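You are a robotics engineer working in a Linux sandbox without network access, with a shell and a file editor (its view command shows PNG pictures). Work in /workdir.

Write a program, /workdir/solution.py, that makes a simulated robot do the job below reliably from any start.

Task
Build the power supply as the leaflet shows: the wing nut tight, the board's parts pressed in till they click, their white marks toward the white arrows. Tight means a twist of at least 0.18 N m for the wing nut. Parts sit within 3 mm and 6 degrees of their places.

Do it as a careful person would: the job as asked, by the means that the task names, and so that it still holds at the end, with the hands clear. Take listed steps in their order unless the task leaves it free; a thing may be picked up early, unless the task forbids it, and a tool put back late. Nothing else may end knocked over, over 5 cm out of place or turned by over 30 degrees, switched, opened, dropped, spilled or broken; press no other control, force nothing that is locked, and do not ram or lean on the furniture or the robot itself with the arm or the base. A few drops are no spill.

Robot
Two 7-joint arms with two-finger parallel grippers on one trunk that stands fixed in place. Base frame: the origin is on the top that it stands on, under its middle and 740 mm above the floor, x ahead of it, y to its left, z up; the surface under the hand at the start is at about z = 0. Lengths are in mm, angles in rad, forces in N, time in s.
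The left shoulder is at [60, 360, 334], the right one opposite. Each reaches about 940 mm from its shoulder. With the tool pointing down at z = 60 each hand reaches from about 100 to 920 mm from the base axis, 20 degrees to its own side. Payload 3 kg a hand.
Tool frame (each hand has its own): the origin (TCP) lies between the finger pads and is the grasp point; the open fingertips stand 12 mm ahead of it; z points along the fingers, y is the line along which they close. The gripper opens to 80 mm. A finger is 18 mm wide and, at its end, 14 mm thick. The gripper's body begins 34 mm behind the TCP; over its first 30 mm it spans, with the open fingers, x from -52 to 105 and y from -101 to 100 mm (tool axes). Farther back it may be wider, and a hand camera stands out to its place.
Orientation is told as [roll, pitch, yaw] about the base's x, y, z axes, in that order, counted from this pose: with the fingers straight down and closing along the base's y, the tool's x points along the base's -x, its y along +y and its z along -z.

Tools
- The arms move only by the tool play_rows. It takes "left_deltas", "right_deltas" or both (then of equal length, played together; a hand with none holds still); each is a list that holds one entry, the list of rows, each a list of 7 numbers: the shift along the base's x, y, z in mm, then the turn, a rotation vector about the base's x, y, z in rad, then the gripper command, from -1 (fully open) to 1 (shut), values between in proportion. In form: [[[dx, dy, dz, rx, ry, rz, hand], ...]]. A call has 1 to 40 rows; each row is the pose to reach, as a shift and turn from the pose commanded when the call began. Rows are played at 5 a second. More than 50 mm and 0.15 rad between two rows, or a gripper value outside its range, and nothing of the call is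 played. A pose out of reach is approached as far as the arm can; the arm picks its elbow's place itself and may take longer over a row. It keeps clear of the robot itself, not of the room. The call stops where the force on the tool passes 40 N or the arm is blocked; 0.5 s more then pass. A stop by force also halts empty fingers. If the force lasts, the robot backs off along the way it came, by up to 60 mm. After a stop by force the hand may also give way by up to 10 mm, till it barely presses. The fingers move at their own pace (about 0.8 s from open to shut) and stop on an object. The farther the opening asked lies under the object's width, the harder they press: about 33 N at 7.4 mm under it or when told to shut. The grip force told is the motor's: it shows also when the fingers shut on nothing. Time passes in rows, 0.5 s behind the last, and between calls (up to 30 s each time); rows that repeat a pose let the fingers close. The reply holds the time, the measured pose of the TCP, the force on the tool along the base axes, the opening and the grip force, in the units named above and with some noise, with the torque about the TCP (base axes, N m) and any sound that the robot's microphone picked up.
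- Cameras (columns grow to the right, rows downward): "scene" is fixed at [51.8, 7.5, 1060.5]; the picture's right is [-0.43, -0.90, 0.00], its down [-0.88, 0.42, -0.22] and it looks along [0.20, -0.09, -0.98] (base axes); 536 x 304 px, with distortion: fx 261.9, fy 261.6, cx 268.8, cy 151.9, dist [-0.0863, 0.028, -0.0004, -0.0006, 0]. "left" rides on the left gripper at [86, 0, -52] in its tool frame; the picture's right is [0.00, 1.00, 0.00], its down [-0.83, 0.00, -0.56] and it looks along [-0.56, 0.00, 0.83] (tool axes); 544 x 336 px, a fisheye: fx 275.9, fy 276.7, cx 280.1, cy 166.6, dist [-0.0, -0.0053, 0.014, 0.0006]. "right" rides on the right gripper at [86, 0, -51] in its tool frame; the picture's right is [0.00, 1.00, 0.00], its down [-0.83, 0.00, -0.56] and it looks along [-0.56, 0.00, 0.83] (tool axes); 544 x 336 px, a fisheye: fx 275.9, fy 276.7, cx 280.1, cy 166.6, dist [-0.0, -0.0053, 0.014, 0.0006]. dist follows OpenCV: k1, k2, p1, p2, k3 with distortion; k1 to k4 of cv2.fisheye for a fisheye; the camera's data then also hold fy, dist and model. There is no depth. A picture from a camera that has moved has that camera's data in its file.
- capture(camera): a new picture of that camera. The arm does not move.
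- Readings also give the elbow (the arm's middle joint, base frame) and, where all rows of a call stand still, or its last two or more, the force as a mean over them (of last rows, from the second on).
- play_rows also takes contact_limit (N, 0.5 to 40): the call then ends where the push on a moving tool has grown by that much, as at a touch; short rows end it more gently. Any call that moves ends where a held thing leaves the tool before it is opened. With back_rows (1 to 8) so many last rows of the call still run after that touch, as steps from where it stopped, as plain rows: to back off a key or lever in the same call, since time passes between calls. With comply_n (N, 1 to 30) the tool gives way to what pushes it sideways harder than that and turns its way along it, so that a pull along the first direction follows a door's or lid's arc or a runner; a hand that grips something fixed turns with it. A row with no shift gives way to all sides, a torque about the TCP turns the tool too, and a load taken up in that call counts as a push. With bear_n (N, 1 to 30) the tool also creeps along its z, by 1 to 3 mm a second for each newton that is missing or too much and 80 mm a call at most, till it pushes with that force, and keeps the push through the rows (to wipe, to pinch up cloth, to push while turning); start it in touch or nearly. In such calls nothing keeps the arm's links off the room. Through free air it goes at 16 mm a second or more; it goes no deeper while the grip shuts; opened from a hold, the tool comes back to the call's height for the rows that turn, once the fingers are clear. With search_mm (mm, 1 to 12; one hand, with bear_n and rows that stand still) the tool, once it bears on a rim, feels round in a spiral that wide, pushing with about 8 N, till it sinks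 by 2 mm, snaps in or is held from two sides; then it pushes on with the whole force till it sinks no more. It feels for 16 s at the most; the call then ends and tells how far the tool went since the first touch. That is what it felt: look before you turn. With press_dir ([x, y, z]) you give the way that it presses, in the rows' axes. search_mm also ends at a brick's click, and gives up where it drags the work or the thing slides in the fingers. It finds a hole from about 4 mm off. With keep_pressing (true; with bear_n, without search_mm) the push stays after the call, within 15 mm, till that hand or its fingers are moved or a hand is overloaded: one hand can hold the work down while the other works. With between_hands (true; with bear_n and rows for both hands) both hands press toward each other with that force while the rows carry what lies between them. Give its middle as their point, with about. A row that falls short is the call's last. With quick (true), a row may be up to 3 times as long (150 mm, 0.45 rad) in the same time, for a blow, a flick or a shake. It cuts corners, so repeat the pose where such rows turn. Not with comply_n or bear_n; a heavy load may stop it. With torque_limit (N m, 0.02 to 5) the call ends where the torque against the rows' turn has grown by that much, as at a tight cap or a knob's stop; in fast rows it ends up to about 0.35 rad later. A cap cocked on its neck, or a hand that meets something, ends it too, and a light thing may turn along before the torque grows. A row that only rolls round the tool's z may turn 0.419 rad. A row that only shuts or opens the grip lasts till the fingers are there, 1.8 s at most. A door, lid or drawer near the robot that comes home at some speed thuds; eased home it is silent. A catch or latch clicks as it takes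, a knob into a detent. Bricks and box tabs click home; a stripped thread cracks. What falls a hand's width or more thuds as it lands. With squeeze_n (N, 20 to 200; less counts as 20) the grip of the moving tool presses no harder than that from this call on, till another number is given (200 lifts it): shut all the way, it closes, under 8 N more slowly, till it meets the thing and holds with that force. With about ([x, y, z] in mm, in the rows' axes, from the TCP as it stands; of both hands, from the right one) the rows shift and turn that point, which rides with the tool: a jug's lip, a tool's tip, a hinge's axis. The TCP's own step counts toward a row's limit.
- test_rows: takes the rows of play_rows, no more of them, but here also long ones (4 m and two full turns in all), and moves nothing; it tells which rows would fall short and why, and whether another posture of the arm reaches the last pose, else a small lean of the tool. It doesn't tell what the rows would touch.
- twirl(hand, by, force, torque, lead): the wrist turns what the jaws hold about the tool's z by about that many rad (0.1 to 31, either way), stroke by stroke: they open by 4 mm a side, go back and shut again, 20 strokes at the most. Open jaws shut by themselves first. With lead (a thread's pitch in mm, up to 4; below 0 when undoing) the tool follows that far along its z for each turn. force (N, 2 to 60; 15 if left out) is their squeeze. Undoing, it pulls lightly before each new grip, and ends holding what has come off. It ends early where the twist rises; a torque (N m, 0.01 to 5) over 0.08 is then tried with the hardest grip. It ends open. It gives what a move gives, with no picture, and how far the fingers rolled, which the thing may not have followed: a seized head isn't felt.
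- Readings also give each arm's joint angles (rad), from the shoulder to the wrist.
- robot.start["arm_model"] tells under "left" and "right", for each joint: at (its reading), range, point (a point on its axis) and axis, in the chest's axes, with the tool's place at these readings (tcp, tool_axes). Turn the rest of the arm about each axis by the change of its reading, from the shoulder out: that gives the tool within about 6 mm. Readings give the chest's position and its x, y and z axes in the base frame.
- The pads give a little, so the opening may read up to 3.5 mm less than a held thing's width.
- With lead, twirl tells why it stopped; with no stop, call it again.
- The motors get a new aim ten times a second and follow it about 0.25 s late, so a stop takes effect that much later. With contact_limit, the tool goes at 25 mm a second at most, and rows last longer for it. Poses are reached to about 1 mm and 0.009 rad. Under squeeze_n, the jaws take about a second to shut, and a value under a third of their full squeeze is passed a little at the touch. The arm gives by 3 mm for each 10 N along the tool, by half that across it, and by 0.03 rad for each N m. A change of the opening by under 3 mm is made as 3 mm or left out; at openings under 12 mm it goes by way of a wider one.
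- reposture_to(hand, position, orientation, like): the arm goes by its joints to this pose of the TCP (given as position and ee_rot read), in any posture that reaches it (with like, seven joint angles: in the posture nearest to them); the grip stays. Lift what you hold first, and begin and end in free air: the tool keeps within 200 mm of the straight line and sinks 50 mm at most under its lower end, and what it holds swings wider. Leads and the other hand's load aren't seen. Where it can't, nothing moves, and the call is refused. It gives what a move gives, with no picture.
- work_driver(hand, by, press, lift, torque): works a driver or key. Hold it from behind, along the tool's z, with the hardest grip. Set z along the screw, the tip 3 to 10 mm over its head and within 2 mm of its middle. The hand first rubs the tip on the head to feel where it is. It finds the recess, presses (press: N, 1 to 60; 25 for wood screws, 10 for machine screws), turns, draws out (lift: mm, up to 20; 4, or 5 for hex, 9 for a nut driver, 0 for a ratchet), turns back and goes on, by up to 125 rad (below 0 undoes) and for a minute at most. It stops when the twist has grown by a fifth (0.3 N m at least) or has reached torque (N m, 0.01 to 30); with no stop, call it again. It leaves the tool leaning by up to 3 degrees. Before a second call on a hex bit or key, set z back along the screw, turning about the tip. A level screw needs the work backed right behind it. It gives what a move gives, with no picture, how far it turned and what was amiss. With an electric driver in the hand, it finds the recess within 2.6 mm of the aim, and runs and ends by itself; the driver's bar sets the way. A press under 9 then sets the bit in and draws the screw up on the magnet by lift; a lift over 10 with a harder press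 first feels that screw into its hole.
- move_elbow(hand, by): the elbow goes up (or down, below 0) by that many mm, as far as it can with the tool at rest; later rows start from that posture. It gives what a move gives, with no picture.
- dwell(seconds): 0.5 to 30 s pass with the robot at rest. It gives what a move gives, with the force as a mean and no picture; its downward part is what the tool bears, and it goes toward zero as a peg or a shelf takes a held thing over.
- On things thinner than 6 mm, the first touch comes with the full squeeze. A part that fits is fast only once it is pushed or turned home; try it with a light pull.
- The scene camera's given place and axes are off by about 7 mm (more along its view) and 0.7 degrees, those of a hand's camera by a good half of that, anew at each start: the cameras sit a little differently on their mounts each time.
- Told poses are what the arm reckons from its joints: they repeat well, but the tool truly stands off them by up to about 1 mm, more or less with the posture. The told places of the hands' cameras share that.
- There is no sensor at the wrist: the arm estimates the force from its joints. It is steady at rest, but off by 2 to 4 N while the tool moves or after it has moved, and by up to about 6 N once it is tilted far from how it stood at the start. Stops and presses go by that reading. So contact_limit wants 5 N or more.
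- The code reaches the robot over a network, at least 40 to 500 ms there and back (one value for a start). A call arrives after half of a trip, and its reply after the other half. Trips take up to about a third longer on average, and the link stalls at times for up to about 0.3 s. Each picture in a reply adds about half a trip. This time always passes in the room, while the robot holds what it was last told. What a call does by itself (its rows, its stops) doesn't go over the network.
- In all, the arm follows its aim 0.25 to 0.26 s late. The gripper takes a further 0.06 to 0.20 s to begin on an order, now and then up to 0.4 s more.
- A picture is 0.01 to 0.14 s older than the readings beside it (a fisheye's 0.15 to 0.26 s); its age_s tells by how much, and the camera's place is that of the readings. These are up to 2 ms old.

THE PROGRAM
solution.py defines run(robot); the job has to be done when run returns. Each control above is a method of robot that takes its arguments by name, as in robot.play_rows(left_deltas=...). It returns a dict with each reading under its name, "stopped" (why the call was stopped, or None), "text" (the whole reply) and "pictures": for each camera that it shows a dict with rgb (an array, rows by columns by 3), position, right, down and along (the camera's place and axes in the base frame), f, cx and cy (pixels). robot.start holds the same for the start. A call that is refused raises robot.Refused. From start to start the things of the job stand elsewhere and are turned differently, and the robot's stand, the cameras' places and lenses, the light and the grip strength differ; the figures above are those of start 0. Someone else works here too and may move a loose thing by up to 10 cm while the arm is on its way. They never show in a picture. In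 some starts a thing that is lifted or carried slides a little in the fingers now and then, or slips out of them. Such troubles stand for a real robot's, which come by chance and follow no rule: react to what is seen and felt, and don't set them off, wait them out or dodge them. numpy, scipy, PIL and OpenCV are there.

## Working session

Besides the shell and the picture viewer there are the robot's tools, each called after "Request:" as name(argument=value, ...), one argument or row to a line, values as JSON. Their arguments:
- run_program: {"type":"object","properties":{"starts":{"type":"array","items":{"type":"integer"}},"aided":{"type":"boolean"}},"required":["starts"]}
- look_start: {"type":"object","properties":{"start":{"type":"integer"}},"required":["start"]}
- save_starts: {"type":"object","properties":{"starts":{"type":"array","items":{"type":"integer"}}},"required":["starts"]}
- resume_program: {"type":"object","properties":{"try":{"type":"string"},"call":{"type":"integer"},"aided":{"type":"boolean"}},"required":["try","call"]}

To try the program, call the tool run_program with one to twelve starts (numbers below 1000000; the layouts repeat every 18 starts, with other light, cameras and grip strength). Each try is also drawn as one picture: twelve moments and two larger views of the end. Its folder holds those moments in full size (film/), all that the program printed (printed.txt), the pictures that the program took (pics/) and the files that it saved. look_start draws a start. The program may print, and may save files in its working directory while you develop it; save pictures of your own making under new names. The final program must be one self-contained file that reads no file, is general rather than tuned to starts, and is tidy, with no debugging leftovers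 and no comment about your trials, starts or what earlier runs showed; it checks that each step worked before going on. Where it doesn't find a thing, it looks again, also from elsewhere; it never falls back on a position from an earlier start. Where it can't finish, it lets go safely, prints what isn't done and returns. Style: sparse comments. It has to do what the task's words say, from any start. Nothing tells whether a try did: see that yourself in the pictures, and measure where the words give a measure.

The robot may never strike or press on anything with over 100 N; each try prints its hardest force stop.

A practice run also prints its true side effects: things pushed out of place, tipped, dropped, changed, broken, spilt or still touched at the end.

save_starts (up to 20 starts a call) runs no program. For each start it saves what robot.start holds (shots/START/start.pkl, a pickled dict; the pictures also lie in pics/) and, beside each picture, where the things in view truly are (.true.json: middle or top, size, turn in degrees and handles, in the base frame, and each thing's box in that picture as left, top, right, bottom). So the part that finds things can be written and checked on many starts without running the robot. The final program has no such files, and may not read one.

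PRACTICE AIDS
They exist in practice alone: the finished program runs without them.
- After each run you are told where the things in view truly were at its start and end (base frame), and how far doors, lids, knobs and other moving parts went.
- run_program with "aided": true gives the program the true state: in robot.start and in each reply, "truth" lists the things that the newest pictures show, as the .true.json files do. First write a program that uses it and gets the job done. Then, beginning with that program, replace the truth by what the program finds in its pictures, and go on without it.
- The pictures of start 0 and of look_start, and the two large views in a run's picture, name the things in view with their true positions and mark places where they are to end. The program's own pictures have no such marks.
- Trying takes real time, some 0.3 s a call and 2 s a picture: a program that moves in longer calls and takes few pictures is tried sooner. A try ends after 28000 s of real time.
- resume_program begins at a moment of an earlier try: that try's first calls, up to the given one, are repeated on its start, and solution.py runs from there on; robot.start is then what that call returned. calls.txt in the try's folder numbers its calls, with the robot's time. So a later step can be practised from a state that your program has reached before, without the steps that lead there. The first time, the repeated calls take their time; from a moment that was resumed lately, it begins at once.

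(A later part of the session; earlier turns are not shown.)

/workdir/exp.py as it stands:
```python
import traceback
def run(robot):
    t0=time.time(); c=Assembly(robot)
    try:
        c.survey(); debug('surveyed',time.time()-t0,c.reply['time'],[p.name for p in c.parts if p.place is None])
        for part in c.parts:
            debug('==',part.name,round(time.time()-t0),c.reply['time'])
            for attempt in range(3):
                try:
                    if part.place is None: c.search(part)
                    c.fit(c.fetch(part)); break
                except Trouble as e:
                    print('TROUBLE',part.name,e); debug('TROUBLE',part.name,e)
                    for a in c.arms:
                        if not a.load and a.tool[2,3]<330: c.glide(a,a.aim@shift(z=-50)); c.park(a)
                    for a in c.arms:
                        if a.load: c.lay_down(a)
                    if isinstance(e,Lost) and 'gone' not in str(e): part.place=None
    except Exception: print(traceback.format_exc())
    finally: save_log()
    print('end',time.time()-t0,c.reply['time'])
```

```bash
cd /workdir && ls && wc -l src/*.py exp.py && ls runs | tail -20
```

```text
ba.py
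cam0.py
chk.py
dbg.txt
dev.py
devlib.py
exp.py
expbase.py
fb2.py
fitboard.py
fitparts.py
kin0.py
kin1.py
mk.sh
mont.py
parts0.py
pics
runs
shots
show.py
solution.py
src
start0
tmp
    70 src/10_base.py
    12 src/15_debug.py
   113 src/20_shape.py
    75 src/25_models.py
   137 src/27_parts.py
   156 src/30_view.py
    57 src/32_search.py
    28 src/34_calib.py
    90 src/36_locate.py
   156 src/38_survey.py
   103 src/45_grasp.py
   102 src/50_arm.py
   215 src/55_motion.py
   149 src/60_bench.py
   181 src/70_looking.py
   211 src/75_handling.py
    60 src/80_fitting.py
    21 exp.py
  1936 total
004_start0
005_start0
006_start0
007_start3
008_start8
009_start1
009_start4
010_start1
011_start11
011_start15
011_start16
011_start2
011_start7
011_start9
012_start6
012_start8
013_start6
014_start12
014_start13
014_start5
```

```bash
cd /workdir && cat src/10_base.py src/15_debug.py src/20_shape.py src/25_models.py src/27_parts.py
```

```text
"""Builds the power supply with two arms, guided by the hand cameras. Lengths are in mm."""
from dataclasses import dataclass, field
from functools import cache, cached_property

import cv2
import numpy as np
from scipy import ndimage
from scipy.optimize import least_squares, linear_sum_assignment
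from scipy.spatial.transform import Rotation

HANDS = ("left", "right")
UP = np.array([0.0, 0.0, 1.0])


class Trouble(Exception):
    """A step did not work."""


# ---------------------------------------------------------------- poses (4 x 4 matrices)

def pose(position=(0, 0, 0), axes=np.eye(3)):
    result = np.eye(4)
    result[:3, :3], result[:3, 3] = axes, position
    return result


def shift(x=0.0, y=0.0, z=0.0):
    return pose((x, y, z))


def turn(axes, degrees):
    return pose(axes=Rotation.from_euler(axes, degrees, degrees=True).as_matrix())


def twist(six):
    return pose(six[:3], Rotation.from_rotvec(six[3:6]).as_matrix())


def inverse(frame):
    return pose(-frame[:3, :3].T @ frame[:3, 3], frame[:3, :3].T)


def carry(frame, points):
    return np.asarray(points) @ frame[:3, :3].T + frame[:3, 3]


def unit(vectors):
    return vectors / (np.linalg.norm(vectors, axis=-1, keepdims=True) + 1e-12)


def grid(*axes):
    return np.stack(np.meshgrid(*axes), -1).reshape(-1, len(axes))


def gap(first, second):
    """Distance in mm and angle in degrees between two poses."""
    step = inverse(first) @ second
    return np.linalg.norm(step[:3, 3]), np.degrees(Rotation.from_matrix(step[:3, :3]).magnitude())


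def heading(vector):
    return np.degrees(np.arctan2(vector[1], vector[0]))


def lean(frame):
    return np.degrees(np.arccos(np.clip(frame[2, 2], -1, 1)))


DOWN = turn("y", 180)

import pickle, time
np.set_printoptions(precision=2, suppress=True, linewidth=170)
LOG = []
TAG = [""]
np.set_printoptions(legacy="1.25")
DBG = open("dbg.txt", "w") if __name__ not in ("prod",) else None
def debug(*a):
    print("  .", *[round(float(x), 2) if isinstance(x, (float, np.floating)) else x for x in a], flush=True, file=DBG)
def record(view, picture, cell):
    LOG.append(dict(tag=TAG[0], pic=picture, hand=view.hand, tool=view.tool, mount=view.mount, opening=view.opening, joints=cell.arms[HANDS.index(view.hand)].joints, told=cell.arms[HANDS.index(view.hand)].tool, truth=cell.reply.get("truth"), time=cell.reply["time"], balance=cell.arms[HANDS.index(view.hand)].balance, board=getattr(cell, "board", None), load=[a.load and (a.load.part.name, a.load.held) for a in cell.arms], tools=[(a.tool, a.opening) for a in cell.arms], parts=[(p.name, p.place, p.fitted) for p in cell.parts], fixed=(cell.leaflet, cell.holder)))
def save_log():
    pickle.dump(LOG, open("log.pkl", "wb"))

# ---------------------------------------------------------------- shapes

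# Colour under the bench's usual light, spread of its hue, spread of its brightness (both as logarithms).
PAINTS = {
    "mat": ((90, 115, 135), 0.07, 0.40), "pcb": ((28, 112, 45), 0.35, 0.40), "trace": ((55, 160, 85), 0.35, 0.40),
    "white": ((185, 180, 168), 0.08, 0.35), "black": ((40, 38, 38), 0.10, 0.55), "hole": ((12, 12, 12), 0.15, 0.60),
    "steel": ((135, 128, 120), 0.08, 0.60), "brass": ((135, 100, 35), 0.22, 0.55), "green": ((52, 125, 55), 0.20, 0.50),
    "orange": ((205, 115, 40), 0.20, 0.40), "blue": ((28, 50, 115), 0.20, 0.45), "red": ((100, 26, 26), 0.25, 0.45),
    "copper": ((125, 55, 20), 0.25, 0.55), "yellow": ((115, 92, 28), 0.20, 0.45), "grey": ((115, 110, 105), 0.06, 0.40),
    "paper": ((150, 145, 125), 0.20, 0.50), "other": ((110, 110, 110), 0.60, 0.90),
}
METALS = ("steel", "brass", "copper")
PAINT = {name: index for index, name in enumerate(PAINTS)}
COLOURS, HUE_SPREAD, SHADE_SPREAD = (np.array(column, float) for column in zip(*PAINTS.values()))
SHADE_UNKNOWN = np.isin(np.arange(len(PAINTS)), [PAINT["steel"], PAINT["other"]])


def circle(x, y, radius, corners=24):
    angles = (np.arange(corners) + 0.5) * 2 * np.pi / corners
    radius = radius * (1 + (np.pi / corners) ** 2 / 3)
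    return np.c_[x + radius * np.cos(angles), y + radius * np.sin(angles)]


def rectangle(x, y, dx, dy):
    return np.array([[-1, -1], [1, -1], [1, 1], [-1, 1]]) * (dx / 2, dy / 2) + (x, y)


class Shape:
    """Painted convex prisms. Their edges are kept as short pieces, with the faces that meet there."""

    def __init__(self, piece=4.0):
        self.piece = piece
        self.planes, self.starts, self.paints = np.zeros((0, 4)), [], []
        self.ends, self.faces, self.smooth = np.zeros((0, 2, 3)), np.zeros((0, 2, 3)), np.zeros(0, bool)
        self.corners, self.balls = np.zeros((0, 3)), np.zeros((0, 4))

    def prism(self, outline, low, high, paint, frame=np.eye(4), taper=1.0):
        outline = np.asarray(outline, float)
        after = np.roll(outline, -1, 0)
        if np.sum(outline[:, 0] * after[:, 1] - outline[:, 1] * after[:, 0]) < 0:
            return self.prism(outline[::-1], low, high, paint, frame, taper)
        count, axis = len(outline), frame[:3, 2]
        tapered = outline.mean(0) + taper * (outline - outline.mean(0))
        bottom, top = (carry(frame, np.c_[rim, np.full(count, z)]) for rim, z in ((outline, low), (tapered, high)))
        sides = unit(np.cross(np.roll(top, -1, 0) - top, top - bottom))
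        normals, corners = np.vstack([sides, axis, -axis]), np.vstack([bottom, top])
        reach = np.sum(normals * np.vstack([top, top[0], bottom[0]]), 1)
        self.starts.append(len(self.planes))
        self.paints.append(PAINT[paint])
        self.planes = np.vstack([self.planes, np.c_[normals, reach]])
        self.corners = np.vstack([self.corners, corners])
        middle = corners.mean(0)
        self.balls = np.vstack([self.balls, np.r_[middle, np.linalg.norm(corners - middle, axis=1).max()]])
        edges = [(top[i - 1], top[i], sides[i - 1], axis, False) for i in range(count)]
        if high - low > 0.5:
            edges += [(bottom[i - 1], bottom[i], sides[i - 1], -axis, False) for i in range(count)]
            edges += [(bottom[i], top[i], sides[i - 1], sides[i], count > 10) for i in range(count)]
        ends, faces, smooth = [], [], []
        for first, last, face, other_face, rounded in edges:
            stops = np.linspace(first, last, 2 + max(int(np.linalg.norm(last - first) / self.piece - 0.37), 0))
            ends += list(zip(stops[:-1], stops[1:]))
            faces += [(face, other_face)] * (len(stops) - 1)
            smooth += [rounded] * (len(stops) - 1)
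        self.ends, self.faces = np.vstack([self.ends, ends]), np.vstack([self.faces, faces])
        self.smooth = np.r_[self.smooth, smooth]
        return self

    def box(self, x, y, dx, dy, low, high, paint="other", frame=np.eye(4)):
        return self.prism(rectangle(x, y, dx, dy), low, high, paint, frame)

    def rod(self, x, y, diameter, low, high, paint="other", frame=np.eye(4), taper=1.0):
        return self.prism(circle(x, y, diameter / 2, 24 if diameter > 9 else 12), low, high, paint, frame, taper)

    def mark(self, outline, level, paint, frame=np.eye(4)):
        return self.prism(outline, level - 0.05, level + 0.05, paint, frame)

    def distance(self, place, points):
        """How far the points are from the shape at that place, at least."""
        heights = carry(inverse(place), points) @ self.planes[:, :3].T - self.planes[:, 3]
        return np.maximum.reduceat(heights, self.starts, -1).min(-1)

    def cast(self, place, rays):
        """Depth, paint and normal where unit rays from the origin meet the shape at that place."""
        normals = (self.planes[:, :3] @ place[:3, :3].T).astype(np.float32)
        reach = (self.planes[:, 3] + normals @ place[:3, 3]).astype(np.float32)
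        rays, centres = rays.astype(np.float32), carry(place, self.balls[:, :3])
        passing = (centres @ rays.T) ** 2 > (np.sum(centres ** 2, 1) - self.balls[:, 3] ** 2)[:, None]
        depth, paint, face = np.full(len(rays), np.inf), np.zeros(len(rays), int), np.zeros(len(rays), int)
        for first, last, colour, near in zip(self.starts, self.starts[1:] + [None], self.paints, passing):
            index = np.flatnonzero(near)
            if not len(index):
                continue
            slope = normals[first:last] @ rays[index].T + np.float32(1e-12)
            crossing = reach[first:last, None] / slope
            entering = np.where(slope < 0, crossing, -np.inf)
            entry = entering.max(0)
            hit = (entry > 0) & (entry < np.where(slope > 0, crossing, np.inf).min(0)) & (entry < depth[index])
            index = index[hit]
            depth[index], paint[index], face[index] = entry[hit], colour, first + entering[:, hit].argmax(0)
        return depth, paint, normals[face]


def cast(things, rays, background="other"):
    depth, paint = np.full(len(rays), np.inf), np.full(len(rays), PAINT[background])
    normal, owner = np.zeros((len(rays), 3)), np.full(len(rays), -1)
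    for index, (shape, place) in enumerate(things):
        hit, hit_paint, hit_normal = shape.cast(place, rays)
        nearer = hit < depth
        depth[nearer], paint[nearer], normal[nearer] = hit[nearer], hit_paint[nearer], hit_normal[nearer]
        owner[nearer] = index
    return depth, paint, normal, owner


# ---------------------------------------------------------------- the hand, the board and its parts

SIDE = turn("z", 90) @ turn("x", 90)            # outlines in (y, z), drawn out along x
FRONT = turn("x", 90)                           # outlines in (x, z), drawn out along -y

FINGER = (Shape(5).box(0, 7, 18, 14, -6, 12).box(0, 21, 21, 12, -36, -24)
          .prism([(5, -6), (14, -5), (27, -24), (15, -24)], -10, 10, "other", SIDE))
PAD_SEEN = Shape(1e3).box(0, 7, 18, 14, -6, 10.5).box(0, 21, 21, 12, -36, -24).prism(
    [(5, -6), (14, -5), (27, -24), (15, -24)], -10, 10, "other", SIDE)
PALM_SEEN = Shape(1e3).box(0, 0, 44, 204, -100, -34)
PALM = (Shape(9).prism([(-17, -102), (17, -102), (22, -50), (22, 50), (17, 102), (-17, 102), (-22, 50), (-22, -50)], -48, -34, "other")
        .prism([(-19, -103), (19, -103), (31, -30), (31, 30), (19, 103), (-19, 103), (-31, 30), (-31, -30)], -104, -48, "other")
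        .box(-38, 0, 28, 32, -79, -42).box(50, 0, 70, 24, -82, -58).rod(0, 0, 110, -200, -104)
        .box(0, 0, 25, 25, -12.5, 12.5, "other", shift(88, 0, -51) @ turn("y", -34)))


def hand_shapes(opening, tool=np.eye(4), finger=FINGER):
    half = shift(y=opening / 2)
    return [(finger, tool @ half), (finger, tool @ turn("z", 180) @ half), (PALM, tool)]


# The board's frame lies on the bench under the chassis' middle; the white arrows are on the sockets' -x side.
PCB_TOP = 15.9
SOCKETS = {"stud": (0, 112), "C1": (36, 33.8), "C2": (36, -18.25), "card": (36, -70.3), "sink": (36, -124.3),
           "fuse": (-36.1, 33.8), "relay": (-36.1, -18.25), "knob": (-36.1, -70.3), "plug": (-36.1, -124.3)}


def board_shape():
    at = {name: shift(*spot) for name, spot in SOCKETS.items()}
    board = Shape(6).box(0, 0, 150, 320, 0, 7.35, "steel").box(0, -47.15, 135.7, 213.9, 14.3, PCB_TOP, "pcb")
    board.mark(rectangle(-57.3, 112.45, 20.5, 56.7), 7.35, "white").rod(0, 112, 5, 7, 58.8, "steel")
    for name, away in (("C1", 20.85), ("C2", 20.85), ("card", 11.8), ("relay", 20.85), ("knob", 18.85), ("plug", 13.85)):
        board.mark([(3.6 - away, 0), (-3.6 - away, 4.8), (-3.6 - away, -4.8)], PCB_TOP, "white", at[name])
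    for name in ("C1", "C2"):
        board.rod(0, 0, 32.4, PCB_TOP, 26.3, "white", at[name]).mark(circle(0, 0, 12.5), 26.3, "other", at[name])
    board.box(0, 0, 10.7, 45.6, PCB_TOP, 27.7, "black", at["card"]).mark(rectangle(0, 0, 2, 36.4), 27.7, "hole", at["card"])
    board.box(-0.6, 0, 3, 9.8, PCB_TOP, 35.7, "black", at["sink"]).box(1.55, 0, 1.3, 9.8, PCB_TOP, 35.7, "steel", at["sink"])
    board.box(0, 0, 31.8, 31.8, PCB_TOP, 27.7, "black", at["relay"])
    for slot in ((8.5, 0, 1.9, 6.9), (-8.1, 0, 6.9, 1.9), (0, 8.5, 6.9, 1.9), (0, -8.5, 6.9, 1.9)):
        board.mark(rectangle(*slot), 27.7, "hole", at["relay"])
    board.rod(0, 0, 19.4, PCB_TOP, 25.1, "steel", at["knob"]).rod(0, 0, 5.4, 25.1, 38.8, "steel", at["knob"])
    board.box(0, 0, 14.9, 27.9, PCB_TOP, 26.8, "green", at["plug"]).mark(rectangle(0, 0, 8.2, 20.8), 26.8, "other", at["plug"])
    for end in (-1, 1):
        board.box(0, end * 16.4, 16.5, 12, PCB_TOP, 24.45, "black", at["fuse"])
        for wall in ((7, end * 16.4, 2.5, 12), (-7, end * 16.4, 2.5, 12), (0, end * 21.1, 16.5, 2.5)):
            board.box(*wall, 24.45, 31.9, "brass", at["fuse"])
    for x, start in ((5.8, -118), (1.75, -62), (-2.3, -8), (61.8, -145)):
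        board.mark(rectangle(x, (start + 55) / 2, 2.4, 55 - start), PCB_TOP, "trace")
    return board.mark(rectangle(22, -146.6, 80, 2.4), PCB_TOP, "trace")


BOARD = board_shape()
BOARD_BULK = Shape(8).box(0, 0, 150, 320, 0, 7.5).box(0, -47.15, 135.7, 213.9, 7.5, PCB_TOP).box(0, 112, 6, 6, 7, 59)
for socket, size in (("C1", (30, 30, 0, 26.3)), ("C2", (30, 30, 0, 26.3)), ("card", (11, 46, 0, 27.7)),
                     ("sink", (5, 10, 0, 35.7)), ("relay", (32, 32, 0, 27.7)), ("knob", (19, 19, 0, 25.1)),
                     ("knob", (6, 6, 0, 38.8)), ("plug", (15, 28, 0, 26.8))):
    BOARD_BULK.box(*SOCKETS[socket], *size)
for end in (-16.5, 16.5):
    BOARD_BULK.box(0, end, 16.5, 12, 0, 32, "other", shift(*SOCKETS["fuse"]))

HOLDER = (Shape(8).box(0, 0, 52, 230, 0, 7.4, "steel").box(0, 28, 35.6, 46.5, 7.4, 21.7, "black")
          .box(0, 90, 35.7, 35.7, 7.4, 21.7, "black").mark(rectangle(0, 90, 24.4, 24.4), 21.7, "other")
          .box(0, -32, 35.6, 33.8, 7.4, 21.7, "black").mark(rectangle(0, -32, 10, 22), 21.7, "other")
          .box(0, -73.7, 21.4, 6.3, 7.4, 15.4, "black").box(0, -102.8, 21.4, 6.3, 7.4, 15.4, "black"))
HOLDER_BULK = Shape(8).box(0, 0, 52, 230, 0, 7.5).box(0, 29.5, 36, 157, 0, 22).box(0, -88, 22, 36, 0, 22)
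CARD_SLOT = shift(-1.8, 28, 35.3)

# The leaflet's frame lies on the bench under the middle of its front edge.
LEAFLET_BULK = Shape(15).prism([(-2, 0), (198, 0), (143, 268), (133, 268)], -212, 212, "other", FRONT)
LEAFLET_SHADE = Shape(1e3).prism([(-6, 0), (260, 0), (143, 280), (120, 280)], -232, 232, "other", FRONT)
LEAFLET = Shape(15).prism([(0, 0), (12, 0), (12 + 51, 100), (51, 100)], -210, 210, "paper", FRONT)
LEAFLET_SITE = (Shape(1e3).prism([(0, 0), (12, 0), (12 + 51, 100), (51, 100)], -210, 210, "paper", FRONT)
                .mark(rectangle(-20, 0, 40, 500), 0, "mat").mark(rectangle(30, 235, 60, 50), 0, "mat")
                .mark(rectangle(30, -235, 60, 50), 0, "mat"))


# Each part's frame lies in its middle, with z up as it is fitted and its white mark toward -x.

def with_bore(shape, diameter, low, high, paint="hole"):
    return shape.mark(circle(0, 0, diameter / 2, 12), low, paint).mark(circle(0, 0, diameter / 2, 12), high, paint)


def seat_shape():
    return with_bore(Shape().rod(0, 0, 57.9, -8, -4.4, "black").rod(0, 0, 20.6, -4.4, 7.8, "black"), 6.5, -8, 7.8)


def toroid_shape():
    shape = Shape().rod(0, 0, 58.8, -6.2, 6.2, "yellow")
    for half in (np.eye(4), turn("x", 180)):
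        shape.rod(0, 0, 58.4, 6.2, 10.8, "copper", half, 0.97).rod(0, 0, 56.6, 10.8, 13.8, "copper", half, 0.875)
        shape.mark(circle(0, 0, 12.3), 13.8, "other", half)
    return shape


def disc_shape():
    return with_bore(Shape().rod(0, 0, 50.1, -1.5, 7.5, "grey").rod(0, 0, 19.7, -7.5, -1.5, "grey"), 6.4, -7.5, 7.5)


def nut_shape():
    shape = with_bore(Shape(3).rod(0, 0, 12.8, -8.4, 0.6, "brass"), 5.9, -8.4, 0.6, "other")
    wing = np.array([(5.8, -7.7), (11.6, -5.9), (17.1, 1.4), (16.1, 8.4), (11.1, 7.2), (5.8, 0)])
    return shape.prism(wing, -1.1, 1.1, "brass", SIDE).prism(wing * (-1, 1), -1.1, 1.1, "brass", SIDE)


def capacitor_shape():
    shape = Shape().rod(0, 0, 23.9, -23.2, 18.4, "blue").box(-11.4, 0, 1.2, 8, -22.2, 17, "white")
    shape.mark(circle(0, 0, 10.4), 18.4, "black").mark(rectangle(-9.2, 0, 4.9, 8.6), 18.7, "white")
    return shape.box(0, 5, 4, 1.2, 18.4, 23.4, "steel").box(0, -5, 4, 1.2, 18.4, 23.4, "steel")


def card_shape():
    shape = Shape().box(0, 0, 1.7, 43.8, -13.4, 21, "red").box(0, 0, 1.7, 35.7, -20.6, -13.4, "brass")
    shape.mark(rectangle(0, 16.5, 14, 8), -0.95, "white", SIDE)
    return shape.box(-3, -12.6, 4.4, 8.5, -8.5, 0.5, "blue").box(-2.1, 7.5, 2.6, 18.7, -6.5, 0.5, "black")


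def sink_shape():
    shape = Shape().box(0, 0, 9.1, 29.8, -15, 15, "black")
    for y in np.linspace(-14.2, 14.2, 7):
        shape.box(0, y, 20.8, 1.6, -15, 15, "black")
    return shape.mark(rectangle(0, 0, 5.1, 10.8), -15, "hole").mark(rectangle(0, 0, 5.1, 10.8), 15, "hole")


def fuse_shape():
    shape = Shape().rod(0, 0, 9.7, -9.6, 9.6, "white", FRONT)
    return shape.rod(0, 0, 10.2, 9.6, 19.1, "steel", FRONT).rod(0, 0, 10.2, -19.1, -9.6, "steel", FRONT)


def relay_shape():
    shape = Shape().box(0, 0, 27.5, 27.5, -7.8, 17.9, "orange")
    shape.mark(rectangle(0, 13.5, 14.2, 8), -13.9, "white", SIDE).mark(rectangle(-10.6, 0, 6.3, 14.2), 18, "white")
    for blade in ((8.6, 0, 1, 6.1), (-8.1, 0, 6.1, 1), (0, 8.6, 6.1, 1), (0, -8.6, 6.1, 1)):
        shape.box(*blade, -17.9, -7.8, "brass")
    return shape


def knob_shape():
    shape = Shape().rod(0, 0, 23.5, -9.6, 9.3, "black").mark(circle(0, 0, 3.4, 12), -9.6, "hole")
    return shape.box(-6.6, 0, 11.2, 3.1, 9.3, 9.8, "white").box(-11.9, 0, 1, 3.1, -8.5, 9.3, "white")


def plug_shape():
    shape = Shape().box(0, 0, 14.6, 23.5, -3.3, 12.9, "green").box(-5.9, 0, 3.3, 10, 10.9, 13.2, "white")
    shape.prism([(3.9, -10.3), (3.9, 10.3), (-1.3, 10.3), (-3.9, 7.7), (-3.9, -7.7), (-1.3, -10.3)], -12.9, -3.3, "green")
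    for y in (-7.6, 0, 7.6):
        shape.mark(rectangle(y, 4.3, 4.2, 5.8), 7.4, "black", SIDE).mark(circle(1.3, y, 2.5, 12), 13, "steel")
    return shape


@dataclass(eq=False)
class Pinch:
    """Opposite faces to close on. `yaws` turn the closing line about the z of `frame`; a cylinder has none."""
    yaws: tuple
    width: float
    breadth: float
    low: float
    high: float
    frame: np.ndarray = field(default_factory=pose)


def by_ends(length, breadth, height, middle=0.0):
    return Pinch(ACROSS_Y, length, breadth, -height, height, shift(z=middle) @ ON_EDGE)


@dataclass(eq=False)
class Kind:
    shape: Shape
    bulk: Shape
    rests: list             # ways to lie on the bench, the usual one first
    pinches: list
    seated: float           # height of its middle when it is home
    travel: float           # from its first touch to home
    spins: tuple = (0,)     # turns about z that change only its marks
    alike: tuple = (np.eye(4),)
    round: bool = False


ALL_ROUND, FINE, SQUARE = (), tuple(range(0, 360, 10)), (0, 90, 180, 270)
ACROSS_X, ACROSS_Y = (90, 270), (0, 180)
UPRIGHT, INVERTED, ON_BACK, ON_FACE, ON_EDGE = np.eye(4), turn("x", 180), turn("y", -90), turn("y", 90), turn("x", 90)
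HALF_TURNS = (np.eye(4), turn("z", 180))
KINDS = {
    "seat": Kind(seat_shape(), Shape().rod(0, 0, 57.5, -8, -4.4).rod(0, 0, 20.4, -4.4, 7.8), [UPRIGHT, INVERTED @ turn("y", 28)],
                 [Pinch(ALL_ROUND, 20.4, 0, -4, 7.8), Pinch(ALL_ROUND, 57.5, 0, -8, -4.4)], 15.5, 51.5, round=True),
    "toroid": Kind(toroid_shape(), Shape().rod(0, 0, 58, -14, 14), [UPRIGHT, ON_FACE],
                   [Pinch(ALL_ROUND, 58, 0, -7, 7)], 25, 48, alike=(UPRIGHT, INVERTED), round=True),
    "disc": Kind(disc_shape(), Shape().rod(0, 0, 50, -1.5, 7.5).rod(0, 0, 19.7, -7.5, -1.5), [UPRIGHT, INVERTED],
                 [Pinch(ALL_ROUND, 50, 0, -1.5, 7.5)], 40.5, 26, round=True),
    "nut": Kind(nut_shape(), nut_shape(), [ON_FACE, UPRIGHT, INVERTED],
                [Pinch(ACROSS_X, 12.8, 0, -8.4, 0.6), Pinch(ACROSS_Y, 34.2, 0, 0.5, 7), by_ends(13, 4, 5, -1.9)],
                56.4, 11, alike=HALF_TURNS, round=True),
    "capacitor": Kind(capacitor_shape(), Shape().rod(0, 0, 24, -23.2, 18.4).box(0, 0, 4, 11, 18.4, 23.5), [ON_FACE, UPRIGHT],
                      [Pinch(ALL_ROUND, 24, 0, -23, 18), by_ends(46.6, 3, 5)], 39.2, 10.4, spins=FINE),
    "card": Kind(card_shape(), Shape().box(0, 0, 1.7, 44, -21, 21).box(-3, 0, 4.5, 34, -9, 7), [UPRIGHT, ON_FACE, ON_BACK],
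                 [Pinch(ACROSS_X, 1.7, 20, 8, 21), Pinch(ACROSS_Y, 44, 0.8, -13, 21)], 41.1, 7.2, spins=(0, 180)),
    "sink": Kind(sink_shape(), Shape().box(0, 0, 21, 30, -15, 15), [ON_FACE, UPRIGHT, ON_EDGE],
                 [Pinch(ACROSS_X, 21, 15, -15, 15), Pinch(ACROSS_Y, 30, 10, -15, 15), by_ends(30, 10, 14)], 31, 19.7,
                 alike=HALF_TURNS + (INVERTED, turn("y", 180))),
    "fuse": Kind(fuse_shape(), Shape().rod(0, 0, 10, -19, 19, "other", FRONT), [UPRIGHT],
                 [Pinch(ACROSS_X, 10, 9.5, 0, 0), Pinch(ACROSS_Y, 38.2, 3, -3, 3)], 29.6, 6, alike=HALF_TURNS),
    "relay": Kind(relay_shape(), Shape().box(0, 0, 27.5, 27.5, -8, 18).box(0, 0, 22, 18, -18, -8), [ON_FACE, UPRIGHT, INVERTED],
                  [Pinch(SQUARE, 27.5, 13, -7.8, 17.9), by_ends(35.8, 8, 8)], 35.5, 10.1, spins=SQUARE),
    "knob": Kind(knob_shape(), Shape().rod(0, 0, 23.5, -9.6, 9.8), [UPRIGHT, ON_FACE, INVERTED],
                 [Pinch(ALL_ROUND, 23.5, 0, -9.6, 9.3), by_ends(19.2, 8, 8)], 35.5, 13, spins=FINE),
    "plug": Kind(plug_shape(), Shape().box(0, 0, 14.6, 23.5, -3.3, 13.2).box(0, 0, 7.8, 20.6, -13, -3.3),
                 [ON_FACE, ON_EDGE, INVERTED],
                 [Pinch(ACROSS_X, 14.6, 11, -3.3, 12.9), Pinch(ACROSS_Y, 23.5, 7, -3.3, 12.9),
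                  Pinch(ACROSS_Y, 20.6, 2.5, -12.9, -3.3), by_ends(26, 3.5, 10)], 30.1, 9.6, spins=(0, 180)),
}
STEPS = [("seat", "stud"), ("toroid", "stud"), ("disc", "stud"), ("nut", "stud"), ("capacitor", "C1"), ("capacitor", "C2"),
         ("card", "card"), ("sink", "sink"), ("fuse", "fuse"), ("relay", "relay"), ("knob", "knob"), ("plug", "plug")]
```

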